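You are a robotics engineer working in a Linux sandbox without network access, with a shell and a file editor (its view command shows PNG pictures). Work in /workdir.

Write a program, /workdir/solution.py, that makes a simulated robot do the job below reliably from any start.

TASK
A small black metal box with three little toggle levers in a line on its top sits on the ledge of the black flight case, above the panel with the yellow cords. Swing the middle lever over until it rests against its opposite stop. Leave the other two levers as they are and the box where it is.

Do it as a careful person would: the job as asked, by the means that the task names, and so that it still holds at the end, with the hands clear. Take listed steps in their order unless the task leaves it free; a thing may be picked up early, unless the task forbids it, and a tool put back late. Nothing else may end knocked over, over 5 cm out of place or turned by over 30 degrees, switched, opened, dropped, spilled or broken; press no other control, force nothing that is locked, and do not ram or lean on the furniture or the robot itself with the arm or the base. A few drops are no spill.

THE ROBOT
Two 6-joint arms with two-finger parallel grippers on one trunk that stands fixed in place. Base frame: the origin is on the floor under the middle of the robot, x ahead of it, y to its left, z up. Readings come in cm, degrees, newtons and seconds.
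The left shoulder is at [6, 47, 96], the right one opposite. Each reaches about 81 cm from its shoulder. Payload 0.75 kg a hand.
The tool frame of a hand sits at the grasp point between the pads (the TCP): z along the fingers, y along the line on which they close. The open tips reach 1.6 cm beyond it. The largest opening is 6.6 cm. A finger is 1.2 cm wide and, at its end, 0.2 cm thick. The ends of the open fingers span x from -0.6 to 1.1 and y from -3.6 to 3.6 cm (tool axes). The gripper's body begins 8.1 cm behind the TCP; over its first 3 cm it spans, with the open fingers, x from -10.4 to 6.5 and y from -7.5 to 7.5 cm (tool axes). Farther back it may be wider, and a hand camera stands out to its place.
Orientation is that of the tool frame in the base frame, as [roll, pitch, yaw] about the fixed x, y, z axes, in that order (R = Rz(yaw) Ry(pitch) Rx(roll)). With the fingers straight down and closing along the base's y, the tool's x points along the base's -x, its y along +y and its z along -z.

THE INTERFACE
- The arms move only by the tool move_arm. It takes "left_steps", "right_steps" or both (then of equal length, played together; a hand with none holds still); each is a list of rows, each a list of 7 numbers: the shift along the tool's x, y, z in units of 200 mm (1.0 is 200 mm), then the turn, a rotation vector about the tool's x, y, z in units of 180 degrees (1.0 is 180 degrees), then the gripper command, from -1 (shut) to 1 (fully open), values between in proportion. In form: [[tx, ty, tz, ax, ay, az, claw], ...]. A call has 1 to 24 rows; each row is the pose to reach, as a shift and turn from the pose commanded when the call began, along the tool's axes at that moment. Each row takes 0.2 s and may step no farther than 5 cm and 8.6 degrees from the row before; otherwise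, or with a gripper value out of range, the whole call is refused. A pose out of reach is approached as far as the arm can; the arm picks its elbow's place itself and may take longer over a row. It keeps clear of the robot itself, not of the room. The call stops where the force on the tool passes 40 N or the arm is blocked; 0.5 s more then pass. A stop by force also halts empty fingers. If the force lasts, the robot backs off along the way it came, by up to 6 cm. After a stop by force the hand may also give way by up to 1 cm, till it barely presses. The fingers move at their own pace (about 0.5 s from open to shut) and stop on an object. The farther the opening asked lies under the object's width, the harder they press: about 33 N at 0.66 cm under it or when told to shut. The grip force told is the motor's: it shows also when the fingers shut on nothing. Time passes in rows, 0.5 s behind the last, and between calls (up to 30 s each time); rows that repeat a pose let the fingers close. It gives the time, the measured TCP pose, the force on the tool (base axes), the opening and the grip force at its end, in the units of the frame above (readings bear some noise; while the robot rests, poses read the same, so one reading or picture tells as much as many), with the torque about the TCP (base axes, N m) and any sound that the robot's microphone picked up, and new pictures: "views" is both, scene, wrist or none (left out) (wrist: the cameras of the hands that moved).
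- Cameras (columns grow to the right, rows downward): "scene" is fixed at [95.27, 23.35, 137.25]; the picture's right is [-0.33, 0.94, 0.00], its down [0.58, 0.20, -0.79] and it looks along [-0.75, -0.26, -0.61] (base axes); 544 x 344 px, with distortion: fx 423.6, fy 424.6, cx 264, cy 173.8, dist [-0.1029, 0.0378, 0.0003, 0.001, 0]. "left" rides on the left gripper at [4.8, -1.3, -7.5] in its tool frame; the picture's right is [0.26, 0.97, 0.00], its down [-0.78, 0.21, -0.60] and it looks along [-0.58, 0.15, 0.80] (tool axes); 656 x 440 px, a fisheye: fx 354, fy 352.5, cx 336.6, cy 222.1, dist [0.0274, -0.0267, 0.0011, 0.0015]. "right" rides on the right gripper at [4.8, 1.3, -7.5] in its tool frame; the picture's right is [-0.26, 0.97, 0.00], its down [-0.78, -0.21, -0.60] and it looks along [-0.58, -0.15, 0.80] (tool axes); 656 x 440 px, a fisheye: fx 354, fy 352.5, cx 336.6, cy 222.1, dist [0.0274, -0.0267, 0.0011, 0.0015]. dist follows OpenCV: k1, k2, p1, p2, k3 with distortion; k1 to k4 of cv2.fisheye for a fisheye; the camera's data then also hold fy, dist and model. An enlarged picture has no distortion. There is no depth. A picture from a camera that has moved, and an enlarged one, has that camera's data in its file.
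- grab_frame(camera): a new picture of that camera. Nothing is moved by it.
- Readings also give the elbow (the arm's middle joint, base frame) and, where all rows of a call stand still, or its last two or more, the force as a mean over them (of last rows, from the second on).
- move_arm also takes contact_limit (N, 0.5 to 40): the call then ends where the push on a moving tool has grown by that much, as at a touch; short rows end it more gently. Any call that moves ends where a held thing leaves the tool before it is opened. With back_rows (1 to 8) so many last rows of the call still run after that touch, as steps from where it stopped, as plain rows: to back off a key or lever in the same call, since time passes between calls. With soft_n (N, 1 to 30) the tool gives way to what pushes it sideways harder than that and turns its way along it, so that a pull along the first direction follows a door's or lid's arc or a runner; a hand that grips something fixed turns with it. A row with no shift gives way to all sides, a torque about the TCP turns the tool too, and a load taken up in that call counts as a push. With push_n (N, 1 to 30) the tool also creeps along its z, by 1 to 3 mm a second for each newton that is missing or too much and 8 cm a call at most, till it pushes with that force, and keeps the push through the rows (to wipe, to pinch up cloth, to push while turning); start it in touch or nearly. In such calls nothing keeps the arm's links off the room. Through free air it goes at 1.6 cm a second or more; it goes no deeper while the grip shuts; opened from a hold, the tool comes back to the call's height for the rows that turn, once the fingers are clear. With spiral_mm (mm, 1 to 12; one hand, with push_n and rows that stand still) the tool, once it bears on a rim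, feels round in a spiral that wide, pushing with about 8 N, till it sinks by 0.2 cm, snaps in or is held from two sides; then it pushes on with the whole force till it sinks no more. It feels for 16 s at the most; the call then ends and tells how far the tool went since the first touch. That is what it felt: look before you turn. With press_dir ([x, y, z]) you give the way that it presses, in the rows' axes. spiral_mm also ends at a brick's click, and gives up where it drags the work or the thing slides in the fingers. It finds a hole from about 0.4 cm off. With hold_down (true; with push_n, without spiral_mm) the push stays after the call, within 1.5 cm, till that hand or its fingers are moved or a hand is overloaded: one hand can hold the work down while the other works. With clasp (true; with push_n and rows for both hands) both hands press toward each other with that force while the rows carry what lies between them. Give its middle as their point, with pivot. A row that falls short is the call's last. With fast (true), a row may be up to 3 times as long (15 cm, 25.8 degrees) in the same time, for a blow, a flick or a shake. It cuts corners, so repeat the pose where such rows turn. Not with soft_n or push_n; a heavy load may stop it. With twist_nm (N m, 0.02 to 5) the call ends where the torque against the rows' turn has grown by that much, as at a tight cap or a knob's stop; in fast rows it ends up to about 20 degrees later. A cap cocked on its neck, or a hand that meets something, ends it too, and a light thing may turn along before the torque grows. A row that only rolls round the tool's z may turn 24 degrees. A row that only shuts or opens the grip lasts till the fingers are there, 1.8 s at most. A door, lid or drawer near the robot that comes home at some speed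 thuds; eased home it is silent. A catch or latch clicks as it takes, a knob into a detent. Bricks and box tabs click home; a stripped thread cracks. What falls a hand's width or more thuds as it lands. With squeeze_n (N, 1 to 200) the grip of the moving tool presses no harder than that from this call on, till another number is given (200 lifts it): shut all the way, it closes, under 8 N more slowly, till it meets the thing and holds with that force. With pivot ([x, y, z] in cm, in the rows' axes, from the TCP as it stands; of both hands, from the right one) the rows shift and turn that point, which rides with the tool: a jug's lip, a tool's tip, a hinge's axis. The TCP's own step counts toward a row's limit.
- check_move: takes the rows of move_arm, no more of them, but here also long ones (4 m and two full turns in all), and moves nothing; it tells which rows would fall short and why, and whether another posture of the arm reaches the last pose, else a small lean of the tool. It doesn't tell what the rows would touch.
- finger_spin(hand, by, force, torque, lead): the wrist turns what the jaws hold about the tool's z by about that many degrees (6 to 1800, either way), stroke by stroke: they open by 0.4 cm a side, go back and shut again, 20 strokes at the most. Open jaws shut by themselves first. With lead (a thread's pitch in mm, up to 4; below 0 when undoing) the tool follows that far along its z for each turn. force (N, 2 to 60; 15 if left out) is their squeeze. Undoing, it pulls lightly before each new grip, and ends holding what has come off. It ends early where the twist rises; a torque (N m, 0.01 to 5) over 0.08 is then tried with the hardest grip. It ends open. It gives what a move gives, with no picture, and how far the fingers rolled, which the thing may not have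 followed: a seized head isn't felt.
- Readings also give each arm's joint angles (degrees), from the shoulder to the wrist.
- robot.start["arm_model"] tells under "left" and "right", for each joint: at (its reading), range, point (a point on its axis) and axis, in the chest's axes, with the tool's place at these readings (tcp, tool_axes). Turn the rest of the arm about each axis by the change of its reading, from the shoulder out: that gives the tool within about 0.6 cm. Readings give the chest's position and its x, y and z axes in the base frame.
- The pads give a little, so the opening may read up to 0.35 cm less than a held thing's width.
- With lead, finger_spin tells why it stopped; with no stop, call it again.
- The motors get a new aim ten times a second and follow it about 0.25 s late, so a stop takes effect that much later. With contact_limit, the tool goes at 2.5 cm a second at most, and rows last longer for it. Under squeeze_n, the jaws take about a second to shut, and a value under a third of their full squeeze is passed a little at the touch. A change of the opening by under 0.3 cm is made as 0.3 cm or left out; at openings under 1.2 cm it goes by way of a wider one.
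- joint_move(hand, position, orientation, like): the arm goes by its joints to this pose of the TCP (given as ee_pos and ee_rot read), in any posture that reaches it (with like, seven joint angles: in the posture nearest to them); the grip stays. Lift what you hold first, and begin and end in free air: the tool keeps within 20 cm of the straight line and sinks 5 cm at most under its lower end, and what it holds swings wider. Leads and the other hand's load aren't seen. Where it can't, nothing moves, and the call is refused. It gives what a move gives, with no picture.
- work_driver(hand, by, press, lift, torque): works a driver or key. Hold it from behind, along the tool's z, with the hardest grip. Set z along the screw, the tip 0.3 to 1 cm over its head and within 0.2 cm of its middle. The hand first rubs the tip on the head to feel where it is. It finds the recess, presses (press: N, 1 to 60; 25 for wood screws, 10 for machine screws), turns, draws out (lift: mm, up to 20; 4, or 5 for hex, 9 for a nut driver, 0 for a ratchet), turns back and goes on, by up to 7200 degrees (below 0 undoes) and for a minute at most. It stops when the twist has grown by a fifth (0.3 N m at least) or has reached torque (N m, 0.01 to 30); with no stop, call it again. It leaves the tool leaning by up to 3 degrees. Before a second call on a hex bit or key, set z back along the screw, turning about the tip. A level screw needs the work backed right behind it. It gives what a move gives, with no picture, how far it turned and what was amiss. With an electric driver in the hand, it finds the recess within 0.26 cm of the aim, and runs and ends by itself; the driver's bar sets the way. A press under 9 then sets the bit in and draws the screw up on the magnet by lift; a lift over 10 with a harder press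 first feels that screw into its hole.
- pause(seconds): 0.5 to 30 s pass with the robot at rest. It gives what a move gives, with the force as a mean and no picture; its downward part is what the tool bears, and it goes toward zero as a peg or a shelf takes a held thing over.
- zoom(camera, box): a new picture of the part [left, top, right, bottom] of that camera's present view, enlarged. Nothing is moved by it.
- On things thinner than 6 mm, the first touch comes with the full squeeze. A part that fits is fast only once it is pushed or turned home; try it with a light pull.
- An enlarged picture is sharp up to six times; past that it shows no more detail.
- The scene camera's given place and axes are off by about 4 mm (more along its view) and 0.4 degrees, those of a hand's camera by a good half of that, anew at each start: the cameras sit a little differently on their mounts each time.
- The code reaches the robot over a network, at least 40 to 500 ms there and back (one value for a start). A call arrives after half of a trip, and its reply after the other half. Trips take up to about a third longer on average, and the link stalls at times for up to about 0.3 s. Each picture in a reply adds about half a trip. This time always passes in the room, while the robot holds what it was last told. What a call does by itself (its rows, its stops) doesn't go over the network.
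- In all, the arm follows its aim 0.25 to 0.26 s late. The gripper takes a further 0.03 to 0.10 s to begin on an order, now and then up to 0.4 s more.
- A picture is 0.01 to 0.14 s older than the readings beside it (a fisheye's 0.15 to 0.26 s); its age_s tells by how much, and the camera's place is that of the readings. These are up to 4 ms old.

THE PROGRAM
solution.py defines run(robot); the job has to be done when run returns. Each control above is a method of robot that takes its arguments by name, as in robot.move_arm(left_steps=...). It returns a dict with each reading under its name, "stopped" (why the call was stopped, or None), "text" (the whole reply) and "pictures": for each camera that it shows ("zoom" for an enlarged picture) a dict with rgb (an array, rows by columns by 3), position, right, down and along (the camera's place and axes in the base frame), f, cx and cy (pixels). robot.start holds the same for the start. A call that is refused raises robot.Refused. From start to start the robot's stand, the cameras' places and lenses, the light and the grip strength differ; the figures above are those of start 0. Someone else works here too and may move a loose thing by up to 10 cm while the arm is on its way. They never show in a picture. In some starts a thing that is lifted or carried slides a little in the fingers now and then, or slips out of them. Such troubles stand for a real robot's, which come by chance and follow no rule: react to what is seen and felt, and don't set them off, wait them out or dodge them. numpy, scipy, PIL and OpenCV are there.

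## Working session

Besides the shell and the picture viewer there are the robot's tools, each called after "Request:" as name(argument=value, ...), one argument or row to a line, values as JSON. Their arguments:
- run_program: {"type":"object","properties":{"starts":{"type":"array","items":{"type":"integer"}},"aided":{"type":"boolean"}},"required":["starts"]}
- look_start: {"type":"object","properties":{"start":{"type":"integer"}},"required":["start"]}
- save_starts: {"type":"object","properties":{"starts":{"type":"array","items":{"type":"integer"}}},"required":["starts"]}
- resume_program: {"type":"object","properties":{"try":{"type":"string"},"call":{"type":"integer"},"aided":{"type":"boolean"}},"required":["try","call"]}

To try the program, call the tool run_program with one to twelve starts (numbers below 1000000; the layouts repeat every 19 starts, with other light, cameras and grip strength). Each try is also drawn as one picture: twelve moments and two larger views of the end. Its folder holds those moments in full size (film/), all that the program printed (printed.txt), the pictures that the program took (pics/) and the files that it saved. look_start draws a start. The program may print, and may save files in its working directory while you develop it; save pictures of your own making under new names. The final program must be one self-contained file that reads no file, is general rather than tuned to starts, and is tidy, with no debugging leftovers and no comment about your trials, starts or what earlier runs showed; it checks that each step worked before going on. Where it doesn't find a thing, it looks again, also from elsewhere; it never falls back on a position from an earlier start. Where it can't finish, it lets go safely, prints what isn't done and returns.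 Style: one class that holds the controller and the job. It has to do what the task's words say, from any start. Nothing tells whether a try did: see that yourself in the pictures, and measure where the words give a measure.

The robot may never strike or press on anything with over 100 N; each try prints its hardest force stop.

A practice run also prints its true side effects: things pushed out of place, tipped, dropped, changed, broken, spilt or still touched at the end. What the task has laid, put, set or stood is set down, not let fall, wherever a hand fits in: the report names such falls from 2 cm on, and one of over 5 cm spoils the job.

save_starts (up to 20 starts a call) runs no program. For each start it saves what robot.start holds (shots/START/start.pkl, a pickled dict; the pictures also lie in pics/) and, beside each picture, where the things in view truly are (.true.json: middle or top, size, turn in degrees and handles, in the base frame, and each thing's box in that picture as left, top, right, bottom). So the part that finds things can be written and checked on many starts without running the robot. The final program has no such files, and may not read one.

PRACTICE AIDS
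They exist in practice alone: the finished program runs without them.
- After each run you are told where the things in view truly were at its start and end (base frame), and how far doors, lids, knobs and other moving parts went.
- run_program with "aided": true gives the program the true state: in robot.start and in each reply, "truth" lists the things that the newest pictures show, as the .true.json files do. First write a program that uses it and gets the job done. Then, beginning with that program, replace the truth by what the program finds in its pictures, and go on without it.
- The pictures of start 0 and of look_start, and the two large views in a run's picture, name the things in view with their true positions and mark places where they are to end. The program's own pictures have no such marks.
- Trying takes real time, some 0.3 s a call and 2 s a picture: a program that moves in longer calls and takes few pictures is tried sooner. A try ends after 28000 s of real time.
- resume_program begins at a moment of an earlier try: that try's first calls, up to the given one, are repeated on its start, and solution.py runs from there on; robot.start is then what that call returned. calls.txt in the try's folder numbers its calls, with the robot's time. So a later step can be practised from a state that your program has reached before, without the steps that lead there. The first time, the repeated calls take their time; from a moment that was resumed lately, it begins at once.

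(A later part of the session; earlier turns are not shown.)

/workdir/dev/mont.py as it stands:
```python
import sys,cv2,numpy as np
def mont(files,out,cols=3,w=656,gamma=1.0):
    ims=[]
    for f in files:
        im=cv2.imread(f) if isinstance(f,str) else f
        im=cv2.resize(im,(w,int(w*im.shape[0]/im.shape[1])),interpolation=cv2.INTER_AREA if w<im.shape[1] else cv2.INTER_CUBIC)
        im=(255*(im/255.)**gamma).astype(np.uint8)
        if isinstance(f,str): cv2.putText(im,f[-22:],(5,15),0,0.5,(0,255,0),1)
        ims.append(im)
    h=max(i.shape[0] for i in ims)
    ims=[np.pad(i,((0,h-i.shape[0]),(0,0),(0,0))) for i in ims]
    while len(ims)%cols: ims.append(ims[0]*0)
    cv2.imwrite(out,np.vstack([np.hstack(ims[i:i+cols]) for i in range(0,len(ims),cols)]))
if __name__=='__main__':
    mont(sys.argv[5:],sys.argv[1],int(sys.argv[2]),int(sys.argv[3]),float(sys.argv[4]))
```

```bash
cd /workdir && cat dev/main.py
```

```text
"""Swings the middle toggle lever of the splitter box over to its opposite stop.

The left hand's camera does the measuring: the words printed on the box's top give the box's pose, the outline
of the fingers gives the fingertip's place, and the outline of each lever gives its lean. One fingertip pushes
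the middle lever just past upright, from where it snaps to its stop.

Lengths are in cm, angles in degrees, and poses are 4 x 4 matrices. The box's frame has its origin at the foot
of the middle lever, x along the line of levers, y toward the box's back and z up.
"""
from contextlib import suppress
from functools import lru_cache
from itertools import product

import cv2
import numpy as np
from scipy.ndimage import map_coordinates
from scipy.optimize import least_squares
from scipy.spatial.transform import Rotation

UP = np.array([0.0, 0.0, 1.0])

# The print on the box's top: word, middle x, middle y, width, height.
LEVER_MARKS = (
    ("A", -3.8, -1.444, 0.22, 0.25), ("GROUND", -2.5, -0.505, 1.0, 0.195), ("LIFT", -2.68, 0.505, 0.66, 0.285),
    ("B", 0.0, -1.444, 0.22, 0.25), ("GROUND", 1.3, -0.505, 1.0, 0.195), ("LIFT", 1.095, 0.505, 0.66, 0.285),
    ("C", 3.8, -1.444, 0.22, 0.25), ("GROUND", 5.1, -0.505, 1.0, 0.195), ("LIFT", 4.893, 0.505, 0.66, 0.285))
TITLE_MARKS = (("SPLI", -4.558, 4.682, 1.26, 0.41), ("TTER", -3.143, 4.682, 1.51, 0.41))
MARKS = LEVER_MARKS + TITLE_MARKS
BOX_VIEW = ((-5.5, -2, 0), (6, -2, 0), (6, 1.5, 0), (4, 0, 2.5), (-5.5, 5.3, 0))

# The levers: their x, their lean at a stop, and (height, radius) of their neck, belly and cap.
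LEVER_XS = (-3.75, 0.05, 3.85)
LEVER_STOP = 22.5
LEVER_NECK, LEVER_BELLY, LEVER_CAP = (0.8, 0.23), (1.75, 0.32), (2.17, 0.26)
FRONT, UNCLEAR, BACK = -1, 0, 1

# The hand: corners of a finger's outline in the tool frame, with y counted from the finger's inner face.
FINGER = np.array([[1.13, 0.86, 0.1], [0.83, 0.205, 1.6], [0.83, 0.0, 1.6], [-0.15, 0.0, 1.6], [-0.935, 0.21, -0.65]])
FULL_OPENING, PUSH_OPENING = 6.6, 4.4
RIGHT_SHOULDER = np.array([6.0, -47.0])

# Parts of the hand camera's picture. The far one is centred between the fingers, WINDOW_ANGLE off their line.
FAR_WINDOW, NEAR_WINDOW = [230, 15, 430, 215], [190, 0, 530, 340]
WINDOW_ANGLE = 19

# Where the camera looks for the floor (bearing, dip), and from where and which way it looks for the box.
FLOOR_VIEWS = ((0, 80), (25, 80), (0, 90), (-25, 85), (50, 70), (60, 55))
SWEEP_OFFSETS = ((0, 0, 0), (2, 10, 0), (2, -6, -5))
SWEEP_DIPS, SWEEP_BEARINGS = (48, 33, 63), (-20, -40, 0, -60, 20, 40)

# Places of the pushing fingertip in the box's frame; those of the approach with the miss allowed at each.
# The approach runs forward throughout, since the soft arm sags when it turns back toward its shoulder.
SURVEY_SPOTS = ((-3.0, -10.0, 10.5), (-2.5, -8.0, 8.0), (-2.0, -11.0, 9.0), (-3.5, -8.5, 10.0), (-2.0, -7.5, 7.0))
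APPROACH = (((-1.8, -7.5, 7.2), 4.0), ((-0.5, -5.3, 4.9), 1.5), ((0.0, -3.6, 3.0), 0.9),
            ((0.05, -2.4, 2.0), 0.6), ((0.05, -1.5, 1.7), 0.4))
# The push keeps near the lever's top, where it takes too little force to slide the box.
PUSH_HEIGHT, PUSH_STEP, PUSH_END = 1.72, 0.25, -0.15
HAND_TILT = 41
TRIES = 5


def frame(axes, origin):
    pose = np.eye(4)
    pose[:3, :3], pose[:3, 3] = axes, origin
    return pose


def turn(vector):
    return Rotation.from_rotvec(vector, degrees=True).as_matrix()


def shifted(pose, shift):
    return frame(pose[:3, :3], pose[:3, 3] + shift)


def carry(pose, points):
    return np.asarray(points) @ pose[:3, :3].T + pose[:3, 3]


def gap(pose, other):
    return np.linalg.norm(pose[:3, 3] - other[:3, 3])


def camera_pose(pic):
    axes = np.column_stack([pic["right"], pic["down"], pic["along"]])
    return frame(Rotation.from_matrix(axes).as_matrix(), pic["position"])


def projector(pic, pose):
    """The 3 x 4 matrix that takes points of a pose's frame into an enlarged picture."""
    lens = np.array([[pic["f"], 0, pic["cx"]], [0, pic["f"], pic["cy"]], [0, 0, 1]])
    return lens @ (np.linalg.inv(camera_pose(pic)) @ pose)[:3]


def project(pic, pose, points):
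    rays = carry(projector(pic, pose), points)
    return rays[..., :2] / rays[..., 2:]


def pixels_per_cm(pic, pose):
    return pic["f"] / gap(camera_pose(pic), pose)


def blur(image, sigma):
    return cv2.GaussianBlur(image, (0, 0), sigma)


def grey(pic):
    """Brightness on a scale where the grain is about even."""
    return np.sqrt(pic["rgb"].astype(np.float32) @ np.float32([0.45, 0.3, 0.25]) + 10)


def flatten(pic, image, pose, middle, size, scale):
    """The image redrawn on the plane z = 0 of a pose, round the point middle, at scale pixels a cm."""
    left, top = middle[0] - (size[0] - 1) / 2 / scale, middle[1] + (size[1] - 1) / 2 / scale
    grid = np.array([[1 / scale, 0, left], [0, -1 / scale, top], [0, 0, 0], [0, 0, 1]])
    return cv2.warpPerspective(image, projector(pic, pose) @ grid, size,
                               flags=cv2.WARP_INVERSE_MAP | cv2.INTER_LINEAR, borderMode=cv2.BORDER_REPLICATE)


@lru_cache(maxsize=None)
def draw_word(word, width, height, scale):
    """A word of that size in white on black, with a margin."""
    sheet = np.zeros((200, 1000), np.uint8)
    cv2.putText(sheet, word, (20, 150), cv2.FONT_HERSHEY_SIMPLEX, 5, 255, 20, cv2.LINE_AA)
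    x, y, w, h = cv2.boundingRect(sheet)
    fine = (2 * round(2 * width * scale), 2 * round(2 * height * scale))
    size = (round((width + 0.3) * scale), round((height + 0.24) * scale))
    ink = cv2.resize(sheet[y:y + h, x:x + w], fine, interpolation=cv2.INTER_AREA)
    margin = (4 * np.array(size[::-1]) - ink.shape) // 2
    return cv2.resize(np.pad(ink, np.c_[margin, margin]).astype(np.float32), size, interpolation=cv2.INTER_AREA)


def match_mark(pic, image, box, mark, reach, scale=50):
    """How well and at which pixel a mark is seen, within reach of where the box's pose puts it."""
    word, x, y, width, height = mark
    glyph = blur(draw_word(word, width, height, scale), 0.9 * scale / pixels_per_cm(pic, box))
    slack = round(reach * scale)
    patch = flatten(pic, image, box, (x, y), (glyph.shape[1] + 2 * slack, glyph.shape[0] + 2 * slack), scale)
    likeness = cv2.matchTemplate(blur(patch, 0.6), glyph, cv2.TM_CCOEFF_NORMED)
    _, best, _, (col, row) = cv2.minMaxLoc(likeness[1:-1, 1:-1])
    before, after = likeness[[row + 1, row], [col, col + 1]], likeness[[row + 1, row + 2], [col + 2, col + 1]]
    fraction = np.clip((after - before) / np.maximum(2 * (2 * best - before - after), 1e-6), -1, 1)
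    right, down = (np.array([col, row]) + 1 + fraction - slack) / scale
    return best, project(pic, box, (x + right, y - down, 0))


def fit_box(pic, guess, least):
    """The box's pose near a guess, or None unless that many marks agree well on it, one of the title among them."""
    image, box = grey(pic), guess
    unit = 0.015 * pixels_per_cm(pic, guess)
    points = np.array([(x, y, 0) for _, x, y, _, _ in MARKS])
    for reach in (0.45, 0.25, 0.1):
        likeness, pixels = map(np.array, zip(*(match_mark(pic, image, box, mark, reach) for mark in MARKS)))
        seen = likeness > 0.55
        if seen.sum() < 4:
            return None

        def misfit(change):
            misses = project(pic, guess @ frame(turn(change[:3]), change[3:]), points) - pixels
            return np.r_[misses[seen].ravel() / unit, change[:3] / 6]

        change = least_squares(misfit, least_squares(misfit, np.zeros(6), loss="soft_l1").x, loss="cauchy").x
        box = guess @ frame(turn(change[:3]), change[3:])
    seen &= np.linalg.norm(project(pic, box, points) - pixels, axis=1) < 4 * unit
    sure = seen.sum() >= least and seen[len(LEVER_MARKS):].any() and likeness[seen].mean() > 0.76
    return box if sure else None


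def search_box(pic, yaws, drops, scale=10):
    """The box's pose, or None; it is sought level, at these yaws and this far below the camera."""
    def small_spots(image, per_cm):
        return blur(image, 0.11 * per_cm) - blur(image, 0.3 * per_cm)

    xs, ys = np.arange(-6 * scale, 6 * scale + 1) / scale, np.arange(2 * scale, -2 * scale - 1, -1) / scale
    pattern = sum(np.outer(np.clip((h / 2 - abs(ys - y)) * scale + 0.5, 0, 1),
                           np.clip((w / 2 - abs(xs - x)) * scale + 0.5, 0, 1)) for _, x, y, w, h in LEVER_MARKS)
    pattern = small_spots(np.float32(pattern), scale)
    image, camera = grey(pic), camera_pose(pic)
    ray = camera[:3, :3] @ [(image.shape[1] / 2 - pic["cx"]) / pic["f"], (len(image) / 2 - pic["cy"]) / pic["f"], 1]
    hits = []
    for drop in drops:
        level = frame(np.eye(3), camera[:3, 3] - ray * drop / ray[2])
        per_cm = pixels_per_cm(pic, level)
        spots = small_spots(image, per_cm)
        spots = np.pad((spots / np.sqrt(blur(spots ** 2, 0.4 * per_cm) + 0.06 ** 2))[1:-1, 1:-1], 1)
        side = int(1.3 * scale * len(image) / per_cm) + len(xs)
        for yaw in yaws:
            plane = level @ frame(turn(yaw * UP), np.zeros(3))
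            likeness = cv2.matchTemplate(flatten(pic, spots, plane, (0, 0), (side, side), scale), pattern, cv2.TM_CCORR)
            _, best, _, (col, row) = cv2.minMaxLoc(likeness)
            spot = np.array([col + (len(xs) - side) / 2, -row - (len(ys) - side) / 2, 0]) / scale
            hits.append((best, plane @ frame(np.eye(3), spot)))
    hits.sort(key=lambda hit: -hit[0])
    for _, guess in hits[:12]:
        box = fit_box(pic, guess, least=7)
        if box is not None:
            return box
    return None


def read_levers(pic, box):
    """For each lever the stop at which its outline is seen: FRONT, BACK or UNCLEAR."""
    image = blur(np.sqrt(pic["rgb"].astype(np.float32) + 10), max(1.0, 0.025 * pixels_per_cm(pic, box)))
    down, right = np.gradient(image, axis=(0, 1))
    energy = (right ** 2 + down ** 2).sum(2)
    edges = ((right + 1j * down) ** 2).sum(2) / (energy + 6 * np.median(energy))

    def evidence(x, lean):
        lever = box @ frame(turn([-lean, 0, 0]), [x, 0, 0])
        flank = np.cross(UP, carry(np.linalg.inv(lever), pic["position"]))
        flank /= np.linalg.norm(flank)
        angles = np.linspace(0, 2 * np.pi, 25)
        lines = [LEVER_CAP[0] * UP + LEVER_CAP[1] * np.c_[np.cos(angles), np.sin(angles), 0 * angles]]
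        lines += [np.linspace(*(height * UP + sign * radius * flank for height, radius in (LEVER_NECK, LEVER_BELLY)), 13)
                  for sign in (-1, 1)]
        lines = [project(pic, lever, line) for line in lines]
        middles = np.vstack([(line[1:] + line[:-1]) / 2 for line in lines])
        heading = np.angle(np.vstack([np.diff(line, axis=0) for line in lines]) @ [1, 1j])
        return -np.mean(map_coordinates(edges, middles.T[::-1], order=1) * np.exp(-2j * heading)).real

    sides = []
    for x in LEVER_XS:
        front, back = (max(evidence(x, side * LEVER_STOP + slack) for slack in (-1, 0, 1)) for side in (FRONT, BACK))
        sides.append(int(np.sign(back - front)) if abs(back - front) > 0.2 and max(back, front) > 0.25 else UNCLEAR)
    return np.array(sides)


def finger_edges(pic, hand, opening):
    """Points on the three outline edges of both fingers, in the tool frame, and their outward normals in pic."""
    points, along = [], []
    for side in (-1, 1):
        corners = (FINGER + [0, opening / 2, 0]) * [1, side, 1]
        for start, end in (corners[0:2], corners[2:4], corners[3:5]):
            points.append(np.linspace(start, end, 14)[1:-1])
            along.append(np.tile(side * (start - end), (12, 1)))
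    points, along = np.vstack(points), np.vstack(along)
    tangents = project(pic, hand, points + 0.01 * along) - project(pic, hand, points)
    return points, tangents[:, ::-1] * [1, -1] / np.linalg.norm(tangents, axis=1, keepdims=True)


def fit_fingers(pic, hand, opening):
    """How far the dark fingers are seen off their read place, in the tool frame, or None if they don't stand out."""
    points, normals = finger_edges(pic, hand, opening)
    image = blur(grey(pic), 1.0)
    down, right = np.gradient(blur(image, 2.0))
    across, deep = np.arange(-1.1, 1.11, 0.04), np.arange(-1.75, 1.76, 0.125)
    shifts = np.stack(np.meshgrid(across, across, deep), -1).reshape(-1, 3) @ camera_pose(pic)[:3, :3].T @ hand[:3, :3]
    cols, rows = np.clip(project(pic, hand, points[:, None] + shifts).round().astype(int), 0, len(image) - 1).T
    shift = shifts[np.tanh(3 * (right[rows, cols] * normals[:, 0] + down[rows, cols] * normals[:, 1])).sum(1).argmax()]
    for reach in (8, 4):
        scans = project(pic, hand, points + shift) + np.arange(-reach, reach + 0.1, 0.25)[:, None, None] * normals
        profiles = map_coordinates(image, [scans[..., 1], scans[..., 0]], order=1, mode="nearest")
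        rise = profiles[4:] - profiles[:-4]
        seen, clear = scans[rise.argmax(0) + 2, np.arange(len(points))], rise.max(0) > 0.3

        def misfit(trial):
            return ((project(pic, hand, points + trial) - seen) * normals).sum(1)

        shift = least_squares(lambda trial: misfit(trial) * clear, shift, loss="cauchy").x
    shares = (clear & (abs(misfit(shift)) < 2.5)).reshape(6, -1).mean(1)
    return shift if shares.min() > 0.3 and shares.mean() > 0.7 else None


class LeverJob:
    """Drives the arms and carries the job through. A step that fails raises RuntimeError."""

    def __init__(self, robot):
        self.robot = robot
        self.reading = robot.start
        self.fisheye = robot.start["pictures"]["left"]
        self.lookout = np.array(self.fisheye["position"])
        self.mount = np.linalg.inv(self.hand()) @ camera_pose(self.fisheye)
        self.opening = FULL_OPENING
        self.tip = None  # the middle of the pushing finger's end, in the camera's frame
        self.box = None
        self.sides = None
        self.slid = 0.0

    def hand(self, arm="left"):
        axes = Rotation.from_euler("xyz", self.reading[arm + "_ee_rot"], degrees=True).as_matrix()
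        return frame(axes, self.reading[arm + "_ee_pos"])

    def camera(self):
        return self.hand() @ self.mount

    def tip_spot(self):
        """Where the fingertip is in the box's frame."""
        return carry(np.linalg.inv(self.box) @ self.camera(), self.tip)

    def move(self, goal, arm="left", pace=3.0):
        """Moves a hand straight by what lies between its read pose and the goal, at about pace cm a row."""
        change = np.linalg.inv(self.hand(arm)) @ goal
        shift, spin = change[:3, 3], Rotation.from_matrix(change[:3, :3]).as_rotvec(degrees=True)
        count = min(int(np.ceil(max(1, np.linalg.norm(shift) / pace, np.linalg.norm(spin) / 7))), 22)
        claw = 2 * self.opening / FULL_OPENING - 1 if arm == "left" else 1.0
        parts = np.minimum(np.arange(1, count + 3) / count, 1)
        rows = np.c_[np.outer(parts, shift / 20), np.outer(parts, spin / 180), np.full(len(parts), claw)]
        self.reading = self.robot.move_arm(**{arm + "_steps": rows.tolist()})
        if self.reading["stopped"]:
            raise RuntimeError(f"the {arm} arm was stopped ({self.reading['stopped']})")

    def move_tip(self, spot, pace=3.0):
        """Brings the fingertip to a spot of the box's frame, with the other finger ahead of it and higher."""
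        sin, cos = np.sin(np.radians(HAND_TILT)), np.cos(np.radians(HAND_TILT))
        axes = self.box[:3, :3] @ np.column_stack([(-1, 0, 0), (0, cos, sin), (0, sin, -cos)])
        self.opening = PUSH_OPENING
        self.move(frame(axes, carry(self.box, spot) - axes @ carry(self.mount, self.tip)), pace=pace)

    def aim(self, bearing, dip, offset=(0, 0, 0)):
        """Makes the camera look this way between the fingers, from this far off the place where it began."""
        axes = turn([0, 0, bearing]) @ turn([0, dip + WINDOW_ANGLE + 90, 0])
        self.move(frame(axes, self.lookout + offset - axes @ self.mount[:3, 3]))

    def zoom(self, window):
        """An enlarged picture. The camera's place on the hand is taken anew, as it reads a little unevenly."""
        pic = self.robot.zoom(camera="left", box=window)["pictures"]["zoom"]
        self.mount = np.linalg.inv(self.hand()) @ camera_pose(pic)
        return pic

    def box_window(self):
        """The square of the hand camera's picture that holds the box's levers and print."""
        rays = carry(np.linalg.inv(self.camera()) @ self.box, BOX_VIEW)
        radii = np.hypot(rays[:, :1], rays[:, 1:2])
        pixels = self.fisheye["f"] * np.arctan2(radii, rays[:, 2:]) * rays[:, :2] / radii
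        size = np.array(self.fisheye["rgb"].shape[1::-1])
        pixels = np.clip(pixels + [self.fisheye["cx"], self.fisheye["cy"]], 0, size)
        half = int(np.clip(np.ptp(pixels, axis=0).max() / 2, 60, 190))
        middle = np.clip((pixels.min(0) + pixels.max(0)) / 2, half, size - half).astype(int)
        return np.r_[middle - half, middle + half].tolist()

    def look(self):
        """Measures the box and its levers anew from close by; False when the box is not in sight."""
        for _ in range(2):
            pic = self.zoom(self.box_window())
            box = fit_box(pic, self.box, least=4)
            if box is not None:
                self.box, self.sides = box, read_levers(pic, box)
                return True
            yaw = np.degrees(np.arctan2(self.box[1, 0], self.box[0, 0]))
            drop = self.camera()[2, 3] - self.box[2, 3]
            box = search_box(self.zoom(NEAR_WINDOW), yaw + np.arange(-24, 25, 4), drop * np.geomspace(0.75, 1.3, 12))
            if box is None:
                break
            self.box = box
        return False

    def make_room(self):
        """Draws the idle right hand toward its shoulder."""
        hand = self.hand("right")
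        way = np.r_[RIGHT_SHOULDER - hand[:2, 3], 0]
        self.move(shifted(hand, 12 * way / np.linalg.norm(way)), arm="right")

    def measure_fingers(self):
        """Finds the fingertip's true place before the camera, with the floor behind the fingers."""
        self.opening = PUSH_OPENING
        for bearing, dip in FLOOR_VIEWS:
            self.aim(bearing, dip)
            pic, opening = self.zoom(NEAR_WINDOW), self.reading["left_width"]
            shift = fit_fingers(pic, self.hand(), opening)
            if shift is not None:
                self.tip = carry(np.linalg.inv(self.mount), FINGER[2:4].mean(0) - [0, opening / 2, 0] + shift)
                return
        raise RuntimeError("the fingertips could not be made out")

    def find_box(self):
        """Sweeps the camera over all that lies ahead, also from other places, till a closer look confirms the box."""
        self.opening = FULL_OPENING
        for offset, dip, bearing in product(SWEEP_OFFSETS, SWEEP_DIPS, SWEEP_BEARINGS):
            self.aim(bearing, dip, offset)
            yaws = bearing - 90 + np.arange(-72, 73, 4)
            self.box = search_box(self.zoom(FAR_WINDOW), yaws, np.geomspace(16, 56, 23))
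            if self.box is not None:
                self.box = fit_box(self.zoom(self.box_window()), self.box, least=7)
            if self.box is not None:
                return
        raise RuntimeError("the box was not found")

    def survey(self):
        """Stands the hand clear above the box and returns the stop at which each lever rests."""
        sides = np.full(3, UNCLEAR)
        for spot in SURVEY_SPOTS:
            if self.box is None:
                self.find_box()
            self.move_tip(spot)
            if not self.look():
                self.box = None
                continue
            sides = np.where(self.sides == UNCLEAR, sides, self.sides)
            if UNCLEAR not in sides:
                return sides
        raise RuntimeError("the levers could not be made out")

    def approach(self):
        """Brings the fingertip down in front of the middle lever, checking hand and box at each stage."""
        for spot, allowed in APPROACH:
            self.move_tip(spot, pace=spot[2] / 3)
            if not self.look():
                raise RuntimeError("the box is no longer seen where it was")
            if np.linalg.norm(self.tip_spot() - spot) > allowed:
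                raise RuntimeError("the fingertip is off its way to the lever")

    def push(self):
        """Pushes the lever in short steps till it snaps over, and never as far as its other stop."""
        place = self.box
        for _ in range(14):
            self.move_tip((LEVER_XS[1], self.tip_spot()[1] + PUSH_STEP, PUSH_HEIGHT))
            if not self.look():
                raise RuntimeError("the box is no longer seen where it was")
            if gap(self.box, place) > 0.4:
                self.slid += gap(self.box, place)
                raise RuntimeError("the box slides")
            if self.sides[1] == BACK or "click" in self.reading.get("heard", ""):
                return
            if self.tip_spot()[1] > PUSH_END:
                break
        raise RuntimeError("the lever was not seen to go over")

    def lift_clear(self):
        """Raises a hand that is low over the box, so that it can go back without sagging onto a lever."""
        for _ in range(3):
            if self.box is None or self.tip_spot()[2] > 4.5:
                return
            self.move(shifted(self.hand(), 7 * UP), pace=1.5)

    def swing(self):
        """One try at the lever, which ends with the hand lifted."""
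        try:
            self.approach()
            self.push()
        except RuntimeError as trouble:
            print(f"Backing off: {trouble}.")
        self.lift_clear()

    def do_job(self):
        self.make_room()
        self.measure_fingers()
        before = self.survey()
        if before[1] == BACK:
            raise RuntimeError("the middle lever leans to the box's back, where the finger can't get behind it")
        for _ in range(TRIES):
            self.swing()
            after = self.survey()
            if after[1] == BACK:
                break
        else:
            raise RuntimeError("the middle lever has not gone over")
        if (after != before)[[0, 2]].any():
            raise RuntimeError("the middle lever is over, but another one has changed too")
        if self.slid > 1:
            raise RuntimeError(f"the middle lever is over, but the box has slid by {self.slid:.1f} cm")

    def run(self):
        try:
            self.do_job()
            print("Done: the middle lever rests at its opposite stop and the other two are as they were.")
        except (RuntimeError, self.robot.Refused) as trouble:
            print(f"Not done: {trouble}.")
            with suppress(RuntimeError, self.robot.Refused):
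                self.lift_clear()


def run(robot):
    LeverJob(robot).run()
```

```bash
cd /workdir && cat dev/debug.py; echo ------; cat dev/faultB.py; echo ------; cat dev/margin.py; echo -----; ls runs; cat runs/010_start9/log.txt | cut -c1-200 | head -150
```

```text
import pickle, time
class Dbg(LeverJob):
    k = 0; fmax = 0; log = None
    def say(self, *a):
        with open("log.txt", "a") as f: print(*a, file=f)
    def move(self, goal, arm="left", pace=3.0):
        try: super().move(goal, arm, pace)
        finally:
            F = np.linalg.norm(self.reading[arm + "_ft_force"]); self.fmax = max(self.fmax, F)
            self.say("  move", arm, "err", (self.hand(arm)[:3, 3] - goal[:3, 3]).round(2), "F %.0f" % F, self.reading["stopped"], self.reading.get("heard"), self.reading[arm + "_joint angles"])
    def zoom(self, window):
        rep = self.robot.zoom(camera="left", box=window)
        self.truth = {t["name"]: t for t in rep.get("truth", [])}
        pickle.dump(dict(pic=rep["pictures"]["zoom"], reading={k: v for k, v in self.reading.items() if k not in ("pictures",)}, truth=self.truth), open(f"{self.k:02d}.pkl", "wb")); self.k += 1
        self.say("zoom", self.k - 1, window, "clock", self.reading["clock"])
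        if rep.get("heard"): self.say("zoom heard", rep["heard"])
        self.mount = np.linalg.inv(self.hand()) @ camera_pose(rep["pictures"]["zoom"])
        return rep["pictures"]["zoom"]
    def look(self):
        ok = super().look()
        t = self.truth.get("splitter box lift b switch", {})
        if ok: pickle.dump((self.box, self.tip), open(f"{self.k-1:02d}_box.pkl", "wb"))
        self.say("look", ok, "tip", self.tip_spot().round(2), "box", self.box[:3, 3].round(2), "sides", self.sides, "true", t.get("pivot"), t.get("now"))
        return ok
    def measure_fingers(self):
        super().measure_fingers(); self.say("fingers", self.tip.round(2))
    def find_box(self):
        super().find_box(); self.say("found", self.box[:3, 3].round(1))
def run(robot):
    j = Dbg(robot); j.run(); print("pics", j.k, "Fmax %.0f" % j.fmax)
------

class FaultB(Dbg):
    n = 0; m = 0
    def move_tip(self, spot, pace=3.0):
        self.n += 1
        if self.n == 1: self.box = self.box @ frame(turn([0, 0, 12]), [-8, 0, 0]); self.say("INJECT far")
        if spot == APPROACH[2][0]:
            self.m += 1
            if self.m == 1: self.box = self.box @ frame(np.eye(3), [-5, -1, 0]); self.say("INJECT near")
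        super().move_tip(spot, pace)
    p = 0
    def push(self):
        self.p += 1
        if self.p == 1: raise RuntimeError("INJECT abort")
        if self.p == 2:
            self.lift_clear(); self.move_tip(SURVEY_SPOTS[0]); self.box = None; raise RuntimeError("INJECT lost")
        super().push()
def run(robot):
    j = FaultB(robot); j.run(); print("pics", j.k, "Fmax %.0f" % j.fmax)
------
import sys,pickle,glob,re,io; sys.path.insert(0,'dev')
import main
from main import *
np.set_printoptions(precision=2,suppress=True,linewidth=200)
src=open('dev/main.py').read()
src=src.replace("        sides.append(int(np.sign","        EV.append((front,back))\n        sides.append(int(np.sign").replace("    return box if sure","    AG[:]=[m[0][0] if k else '.' for m,k in zip(MARKS,seen)]+[' %.2f'%likeness[seen].mean()]\n    return box if sure")
G={'EV':[],'AG':[]}; exec(src,G)
for d in sys.argv[1:]:
    print(d, [l.split()[1] for l in open(d+'/log.txt') if l.startswith('zoom') and '230, 15' in l], [l.strip() for l in open(d+'/log.txt') if 'heard' in l or 'click' in l][:1] and 'click')
    for f in sorted(glob.glob(d+'/*_box.pkl')):
        r=pickle.load(open(f.replace('_box',''),'rb')); box,tip=pickle.load(open(f,'rb')); pic=r['pic']
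        G['EV'].clear(); G['fit_box'](pic,box,4); G['read_levers'](pic,box)
        now=r['truth'].get('splitter box lift b switch',{}).get('now')
        print(' ',f[-10:-8],''.join(G['AG']),carry(np.linalg.inv(box)@camera_pose(pic),tip),box[:3,3],now,' '.join('%.2f/%.2f'%e for e in G['EV']),r['reading'].get('heard',''))
-----
002_start1
003_start6
004_start7
005_start0
005_start1
005_start10
005_start11
005_start2
005_start3
005_start4
005_start5
005_start6
005_start7
005_start8
005_start9
006_start0
007_start0
007_start1
007_start10
007_start2
008_start0
008_start10
008_start3
008_start5
009_start0
009_start10
010_start4
010_start9
  move right err [ 0.05  0.03 -0.32] F 16 None None [60.7, -4.9, 0.0, 93.0, 0.0, 93.2, 60.6]
  move left err [-0.2   0.14  0.19] F 20 None None [47.2, 1.9, 0.0, 77.8, 6.7, 105.9, 48.9]
zoom 0 [190, 0, 530, 340] clock 3.3
fingers [-2.13 -2.16 10.36]
  move left err [ 0.35 -0.44 -0.8 ] F 21 None None [55.3, -3.3, 0.0, 82.3, -12.8, 83.6, 34.7]
zoom 1 [230, 15, 430, 215] clock 6.0
zoom 2 [235, 72, 355, 192] clock 6.0
found [60.9  4.7 79.1]
INJECT far
  move left err [-0.1   0.04  0.79] F 19 None None [27.3, 29.0, 0.0, 81.8, 7.9, 27.2, -104.5]
zoom 3 [240, 20, 390, 170] clock 15.0
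zoom 4 [190, 0, 530, 340] clock 15.0
look False tip [ -2.99 -10.09  11.32] box [66.72 10.15 79.51] sides None true None None
  move left err [ 0.19 -0.28 -1.3 ] F 8 None None [55.9, -4.0, 0.0, 84.1, -14.2, 82.2, 35.3]
zoom 5 [230, 15, 430, 215] clock 20.9
zoom 6 [232, 69, 352, 189] clock 20.9
found [60.8  4.7 79.2]
  move left err [-0.32 -0.45  1.56] F 20 None None [32.6, 32.4, 0.0, 80.3, 17.8, 26.3, -118.4]
zoom 7 [220, 5, 390, 175] clock 29.3
zoom 8 [190, 0, 530, 340] clock 29.3
look False tip [-2.11 -7.72  9.45] box [60.83  4.71 79.21] sides None true [58.6, 3.9, 78.6] -0.0
  move left err [ 0.53 -0.36 -1.08] F 10 None None [55.1, -3.3, 0.0, 82.8, -13.3, 82.9, 34.6]
zoom 9 [230, 15, 430, 215] clock 35.1
zoom 10 [233, 69, 353, 189] clock 35.1
found [60.8  4.8 79.1]
  move left err [-0.33 -0.25  1.45] F 18 None None [32.1, 26.2, 0.0, 89.2, 20.6, 24.3, -121.6]
zoom 11 [255, 3, 409, 157] clock 43.1
zoom 12 [190, 0, 530, 340] clock 43.1
zoom 13 [229, 41, 371, 183] clock 43.1
look True tip [ -4.46 -10.29  11.75] box [58.07  3.36 77.47] sides [-1 -1 -1] true [58.6, 3.9, 78.6] -0.0
  move left err [ 0.33  0.17 -0.15] F 20 None None [35.6, 35.0, 0.0, 82.9, 14.4, 23.1, -115.6]
zoom 14 [235, 19, 419, 203] clock 46.5
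look True tip [-2.33 -7.7   6.78] box [58.08  3.03 77.7 ] sides [-1 -1 -1] true [58.6, 3.9, 78.6] -0.0
  move left err [0.04 0.14 0.03] F 20 None None [37.6, 40.2, 0.0, 77.5, 13.1, 23.0, -112.7]
zoom 15 [226, 0, 434, 208] clock 48.4
look True tip [-0.63 -5.53  4.78] box [58.18  2.91 77.87] sides [-1 -1 -1] true [58.6, 3.9, 78.6] -0.0
INJECT near
  move left err [-0.15 -0.37  0.15] F 23 None None [33.5, 45.0, 0.0, 71.7, 18.9, 24.1, -121.0]
zoom 16 [214, 0, 436, 222] clock 50.6
zoom 17 [190, 0, 530, 340] clock 50.6
look False tip [ 0.39 -3.4   3.18] box [61.29  6.94 78.16] sides [-1 -1 -1] true [58.6, 3.9, 78.6] -0.0
  move left err [-0.21  0.21 -3.01] F 9 None None [33.4, 41.8, 0.0, 68.4, 14.4, 32.9, -116.1]
  move left err [ 0.09 -0.22  0.93] F 22 None None [28.1, 28.3, 0.0, 84.4, 23.0, 29.4, -128.6]
zoom 18 [233, 20, 385, 172] clock 55.2
zoom 19 [190, 0, 530, 340] clock 55.2
look False tip [-3.01 -9.75 11.41] box [61.29  6.94 78.16] sides [-1 -1 -1] true [58.6, 3.9, 78.6] -0.0
  move left err [-0.36  0.24 -0.2 ] F 11 None None [56.5, -6.1, 0.0, 84.7, -14.9, 82.4, 36.1]
zoom 20 [230, 15, 430, 215] clock 61.1
zoom 21 [234, 60, 354, 180] clock 61.1
found [61.   4.8 79.2]
  move left err [-0.29 -0.4   1.48] F 21 None None [32.5, 32.7, 0.0, 79.9, 17.1, 26.8, -117.5]
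zoom 22 [222, 7, 392, 177] clock 69.3
zoom 23 [190, 0, 530, 340] clock 69.3
look False tip [-2.17 -7.72  9.39] box [60.96  4.77 79.24] sides [-1 -1 -1] true [58.6, 3.9, 78.6] -0.0
  move left err [ 0.35 -0.07 -1.27] F 10 None None [55.1, -4.0, 0.0, 84.0, -13.4, 82.4, 34.6]
zoom 24 [230, 15, 430, 215] clock 75.2
zoom 25 [232, 70, 352, 190] clock 75.2
found [60.8  4.8 79.1]
  move left err [-0.25 -0.34  1.45] F 17 None None [32.1, 26.4, 0.0, 88.9, 20.2, 24.4, -121.3]
zoom 26 [254, 3, 408, 157] clock 83.5
zoom 27 [190, 0, 530, 340] clock 83.5
zoom 28 [228, 42, 372, 186] clock 83.5
look True tip [ -4.5 -10.2  11.7] box [58.08  3.37 77.45] sides [-1 -1 -1] true [58.6, 3.9, 78.6] -0.0
  move left err [0.25 0.15 0.12] F 19 None None [35.5, 34.7, 0.0, 83.0, 15.7, 23.5, -116.5]
zoom 29 [233, 14, 417, 198] clock 86.9
zoom 30 [190, 0, 530, 340] clock 86.9
zoom 31 [239, 19, 421, 201] clock 86.9
look True tip [-2.22 -7.65  7.09] box [58.09  3.06 77.7 ] sides [-1 -1 -1] true [58.6, 3.9, 78.6] -0.0
  move left err [ 0.11 -0.07  0.09] F 10 None None [37.9, 40.3, 0.0, 77.7, 11.9, 22.2, -111.4]
zoom 32 [221, 0, 429, 208] clock 90.1
look True tip [-0.58 -5.42  4.74] box [58.21  2.86 77.92] sides [-1 -1 -1] true [58.6, 3.9, 78.6] -0.0
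  move left err [-0.   -0.04 -0.17] F 23 None None [38.8, 45.4, 0.0, 71.9, 10.1, 22.8, -109.5]
zoom 33 [216, 0, 448, 232] clock 92.0
look True tip [ 0.   -3.61  2.81] box [58.22  2.83 77.96] sides [-1 -1 -1] true [58.6, 3.9, 78.6] -0.0
  move left err [0.05 0.12 0.11] F 25 None None [38.9, 48.4, 0.0, 67.6, 9.4, 24.1, -108.1]
zoom 34 [201, 0, 449, 248] clock 93.9
look True tip [-0.02 -2.49  2.08] box [58.27  2.85 77.96] sides [-1 -1 -1] true [58.6, 3.9, 78.6] -0.0
  move left err [-0.1  -0.08 -0.08] F 25 None None [39.1, 50.7, 0.0, 64.0, 9.9, 25.2, -108.5]
zoom 35 [188, 0, 444, 256] clock 95.5
look True tip [ 0.21 -1.51  1.6 ] box [58.3   2.85 77.97] sides [-1 -1 -1] true [58.6, 3.9, 78.6] -0.0
  move left err [-0.32  0.21 -3.07] F 9 None None [39.1, 47.3, 0.0, 61.5, 7.6, 33.4, -106.0]
  move left err [ 0.1  -0.33  0.73] F 23 None None [34.5, 27.8, 0.0, 86.1, 15.8, 26.3, -117.2]
zoom 36 [234, 19, 386, 171] clock 99.6
zoom 37 [190, 0, 530, 340] clock 99.6
zoom 38 [226, 13, 380, 167] clock 99.6
look True tip [-2.63 -9.33 11.65] box [58.24  3.34 77.62] sides [-1 -1 -1] true [58.6, 3.9, 78.6] -0.0
  move left err [0.19 0.16 2.03] F 17 None None [35.6, 32.6, 0.0, 83.5, 14.7, 22.9, -115.5]
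zoom 39 [214, 12, 388, 186] clock 103.1
look True tip [-2.32 -7.53  9.05] box [58.24  3.17 77.7 ] sides [-1 -1 -1] true [58.6, 3.9, 78.6] -0.0
  move left err [-0.06  0.02  0.1 ] F 23 None None [37.8, 40.0, 0.0, 78.1, 12.4, 22.1, -112.2]
zoom 40 [225, 0, 431, 206] clock 105.2
look True tip [-0.63 -5.52  4.83] box [58.17  2.92 77.88] sides [-1 -1 -1] true [58.6, 3.9, 78.6] -0.0
  move left err [ 0.06  0.05 -0.03] F 24 None None [38.6, 45.2, 0.0, 72.1, 10.8, 22.7, -109.8]
zoom 41 [215, 0, 445, 230] clock 107.0
look True tip [-0.12 -3.65  2.94] box [58.2   2.86 77.92] sides [-1 -1 -1] true [58.6, 3.9, 78.6] -0.0
  move left err [0.09 0.03 0.02] F 24 None None [38.9, 48.6, 0.0, 67.5, 9.9, 23.9, -108.6]
zoom 42 [199, 0, 449, 250] clock 108.9
look True tip [ 0.01 -2.38  1.97] box [58.25  2.84 77.96] sides [-1 -1 -1] true [58.6, 3.9, 78.6] -0.0
  move left err [-0.01  0.03  0.01] F 25 None None [39.0, 50.7, 0.0, 63.9, 9.5, 25.5, -108.6]
zoom 43 [186, 0, 444, 258] clock 110.5
look True tip [ 0.09 -1.54  1.69] box [58.29  2.88 77.98] sides [-1 -1 -1] true [58.6, 3.9, 78.6] -0.0
  move left err [-0.3   0.12 -3.13] F 9 None None [39.1, 47.6, 0.0, 60.8, 7.3, 34.3, -106.1]
  move left err [ 0.07 -0.41  0.82] F 23 None None [34.7, 27.7, 0.0, 86.3, 15.3, 26.0, -116.4]
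  move left err [-0.39  0.37  0.13] F 10 None None [56.1, -6.0, 0.0, 83.9, -14.3, 83.2, 35.2]
zoom 44 [230, 15, 430, 215] clock 119.1
zoom 45 [235, 61, 355, 181] clock 119.1
found [61.   4.8 79.1]
  move left err [-0.35 -0.21  1.39] F 18 None None [31.1, 27.3, 0.0, 84.3, 18.9, 28.1, -120.0]
zoom 46 [233, 11, 383, 161] clock 127.6
zoom 47 [190, 0, 530, 340] clock 127.6
look False tip [-2.78 -9.9  11.83] box [60.99  4.8  79.14] sides [-1 -1 -1] true [58.6, 3.9, 78.6] -0.0
  move left err [ 0.53 -0.39 -1.28] F 10 None None [55.4, -3.3, 0.0, 83.2, -13.7, 82.5, 34.9]
zoom 48 [230, 15, 430, 215] clock 133.8
zoom 49 [233, 69, 353, 189] clock 133.8
found [60.8  4.7 79.2]
  move left err [-0.28 -0.31  1.62] F 21 None None [32.5, 32.3, 0.0, 80.4, 17.8, 26.5, -118.3]
zoom 50 [220, 6, 390, 176] clock 142.4
zoom 51 [190, 0, 530, 340] clock 142.4
look False tip [-2.23 -7.78  9.54] box [60.83  4.73 79.15] sides [-1 -1 -1] true [58.6, 3.9, 78.6] -0.0
  move left err [ 0.52 -0.17 -1.31] F 10 None None [55.1, -3.6, 0.0, 83.6, -13.5, 82.5, 34.5]
zoom 52 [230, 15, 430, 215] clock 148.5
zoom 53 [231, 70, 351, 190] clock 148.5
found [60.8  4.7 79.1]
  move left err [-0.34 -0.37  1.62] F 19 None None [32.3, 26.1, 0.0, 89.3, 20.1, 23.9, -121.0]
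zoom 54 [251, 2, 405, 156] clock 156.8
zoom 55 [190, 0, 530, 340] clock 156.8
zoom 56 [225, 40, 369, 184] clock 156.8
look True tip [ -4.38 -10.2   11.91] box [58.08  3.37 77.49] sides [-1 -1 -1] true [58.6, 3.9, 78.6] -0.0
  move left err [-0.06  0.21 -0.11] F 17 None None [35.7, 34.5, 0.0, 83.8, 15.5, 23.1, -116.4]
zoom 57 [240, 13, 424, 197] clock 160.4
zoom 58 [190, 0, 530, 340] clock 160.4
zoom 59 [245, 18, 427, 200] clock 160.4
look True tip [-2.08 -7.92  6.86] box [58.09  3.02 77.71] sides [-1 -1 -1] true [58.6, 3.9, 78.6] -0.0
  move left err [ 0.23 -0.23  0.15] F 10 None None [38.0, 40.6, 0.0, 76.7, 11.9, 23.0, -111.3]
zoom 60 [220, 0, 426, 206] clock 164.1
look True tip [-0.45 -5.21  4.84] box [58.25  2.92 77.89] sides [-1 -1 -1] true [58.6, 3.9, 78.6] -0.0
  move left err [ 0.1   0.16 -0.08] F 22 None None [38.5, 45.3, 0.0, 72.0, 10.7, 23.0, -110.2]
zoom 61 [216, 0, 448, 232] clock 166.0
look True tip [-0.24 -3.68  2.89] box [58.21  2.87 77.9 ] sides [-1 -1 -1] true [58.6, 3.9, 78.6] -0.0
  move left err [ 0.1  -0.06  0.11] F 24 None None [39.0, 48.5, 0.0, 67.5, 9.6, 23.7, -108.2]
zoom 62 [197, 0, 445, 248] clock 167.8
look True tip [ 0.04 -2.32  2.08] box [58.29  2.87 77.96] sides [-1 -1 -1] true [58.6, 3.9, 78.6] -0.0
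  move left err [-0.03 -0.02 -0.03] F 26 None None [39.1, 50.7, 0.0, 64.0, 9.3, 25.2, -108.0]
zoom 63 [186, 0, 444, 258] clock 169.5
look True tip [ 0.12 -1.51  1.64] box [58.29  2.88 77.98] sides [-1 -1 -1] true [58.6, 3.9, 78.6] -0.0
  move left err [-0.    0.02 -0.08] F 26 None None [39.1, 51.3, 0.0, 62.8, 8.6, 25.9, -107.4]
zoom 64 [182, 0, 442, 260] clock 170.9
look True tip [ 0.07 -1.28  1.64] box [58.31  2.89 77.98] sides [-1 -1 -1] true [58.6, 3.9, 78.6] -0.0
  move left err [ 0.01 -0.06 -0.03] F 22 None None [39.2, 51.9, 0.0, 61.3, 8.2, 26.9, -106.9]
zoom 65 [175, 0, 437, 262] clock 172.3
```

```bash
cd /workdir && cat dev/show.py; python dev/show.py runs/010_start9 7 8 22 23 46 47 50 51 2>&1 | tail -3; python dev/margin.py runs/010_start9 | head -40
```

```text
import sys,pickle,cv2,numpy as np; sys.path.insert(0,'dev')
from mont import mont
d=sys.argv[1]; ims=[]
for k in sys.argv[2:]:
    im=pickle.load(open(f'{d}/{int(k):02d}.pkl','rb'))['pic']['rgb'][:,:,::-1].copy(); cv2.putText(im,k,(5,25),0,1,(0,255,0),2); ims.append(im)
mont(ims,'pics/m.png',3,520,0.65)
runs/010_start9 ['1', '5', '9', '20', '24', '44', '48', '52'] click
  13 AGLBG..G.ST 0.87 [ -4.46 -10.29  11.75] [58.07  3.36 77.47] -0.0 0.82/-0.00 0.88/-0.03 0.97/0.02 
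  14 AGLBG.CG.ST 0.93 [-2.33 -7.7   6.78] [58.08  3.03 77.7 ] -0.0 0.85/-0.02 0.90/0.02 0.96/0.06 
  15 AGLBG.CG.ST 0.92 [-0.63 -5.53  4.78] [58.18  2.91 77.87] -0.0 0.81/-0.03 0.91/0.05 0.98/0.07 
  28 AG.BG..G.ST 0.92 [ -4.5 -10.2  11.7] [58.08  3.37 77.45] -0.0 0.83/-0.02 0.88/-0.01 0.97/0.02 
  31 AGLBG.CG.ST 0.93 [-2.22 -7.65  7.09] [58.09  3.06 77.7 ] -0.0 0.86/-0.03 0.91/0.03 0.97/0.03 
  32 AGLBG.CG.ST 0.92 [-0.58 -5.42  4.74] [58.21  2.86 77.92] -0.0 0.83/-0.03 0.91/0.05 0.97/0.07 
  33 AGLBG.CG.ST 0.91 [ 0.   -3.61  2.81] [58.22  2.83 77.96] -0.0 0.67/-0.03 0.94/0.01 0.97/0.01 
  34 AGLBG.CG.ST 0.86 [-0.02 -2.49  2.08] [58.27  2.85 77.96] -0.0 0.74/-0.03 0.90/-0.03 0.97/-0.01 
  35 AGLB...G.ST 0.90 [ 0.21 -1.51  1.6 ] [58.3   2.85 77.97] -0.0 0.58/0.02 0.91/0.03 0.97/-0.02 
  38 AGLBG..G.ST 0.89 [-2.63 -9.33 11.65] [58.24  3.34 77.62] -0.0 0.72/-0.04 0.78/0.06 0.97/0.03 
  39 AGLBG..G.ST 0.90 [-2.32 -7.53  9.05] [58.24  3.17 77.7 ] -0.0 0.73/-0.04 0.80/0.02 0.97/0.01 
  40 AGLBG.CG.ST 0.92 [-0.63 -5.52  4.83] [58.17  2.92 77.88] -0.0 0.82/-0.04 0.88/0.03 0.97/0.03 
  41 AGLBG.CG.ST 0.92 [-0.12 -3.65  2.94] [58.2   2.86 77.92] -0.0 0.69/-0.06 0.93/0.04 0.97/0.02 
  42 AGLBG..G.ST 0.89 [ 0.01 -2.38  1.97] [58.25  2.84 77.96] -0.0 0.72/-0.03 0.91/-0.05 0.97/-0.02 
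  43 AGLB...G.ST 0.89 [ 0.09 -1.54  1.69] [58.29  2.88 77.98] -0.0 0.64/-0.04 0.90/0.02 0.97/0.01 
  56 AG.BG..G.ST 0.89 [ -4.38 -10.2   11.91] [58.08  3.37 77.49] -0.0 0.81/-0.03 0.85/-0.01 0.98/0.04 
  59 AGLBGLCG.ST 0.89 [-2.08 -7.92  6.86] [58.09  3.02 77.71] -0.0 0.82/-0.03 0.90/-0.01 0.97/0.02 
  60 AGLBG.CG.ST 0.92 [-0.45 -5.21  4.84] [58.25  2.92 77.89] -0.0 0.83/-0.07 0.93/0.04 0.97/0.02 
  61 AGLBG.CG.ST 0.92 [-0.24 -3.68  2.89] [58.21  2.87 77.9 ] -0.0 0.69/-0.05 0.91/0.07 0.97/-0.00 
  62 AGLBG..G.ST 0.89 [ 0.04 -2.32  2.08] [58.29  2.87 77.96] -0.0 0.73/-0.02 0.90/-0.03 0.97/-0.01 
  63 AGLB...G.ST 0.90 [ 0.12 -1.51  1.64] [58.29  2.88 77.98] -0.0 0.64/-0.00 0.90/0.03 0.97/-0.02 
  64 AGLB...G.ST 0.88 [ 0.07 -1.28  1.64] [58.31  2.89 77.98] -0.0 0.62/-0.02 0.90/0.01 0.97/-0.01 
  65 AGLB...G.ST 0.87 [ 0.13 -0.98  1.68] [58.35  2.9  78.01] 1.6 0.52/-0.00 0.62/0.02 0.96/0.00 
  66 AGLB...G.ST 0.85 [ 0.1  -0.79  1.66] [58.36  2.92 77.99] 7.4 0.44/0.01 -0.00/0.02 0.95/-0.02 
  67 AGLB.....ST 0.87 [ 0.16 -0.57  1.72] [58.39  2.91 77.99] 14.6 0.41/0.04 -0.02/0.06 0.94/-0.02 
  68 AGLB.....ST 0.82 [ 0.08 -0.16  1.78] [58.38  2.97 78.  ] 43.9 0.56/-0.03 -0.05/0.68 0.74/-0.00 click
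  71 AGLBGL.G.ST 0.90 [-2.69 -9.33 11.72] [58.28  3.35 77.61] 43.9 0.71/-0.04 0.17/0.60 0.96/0.02 
```

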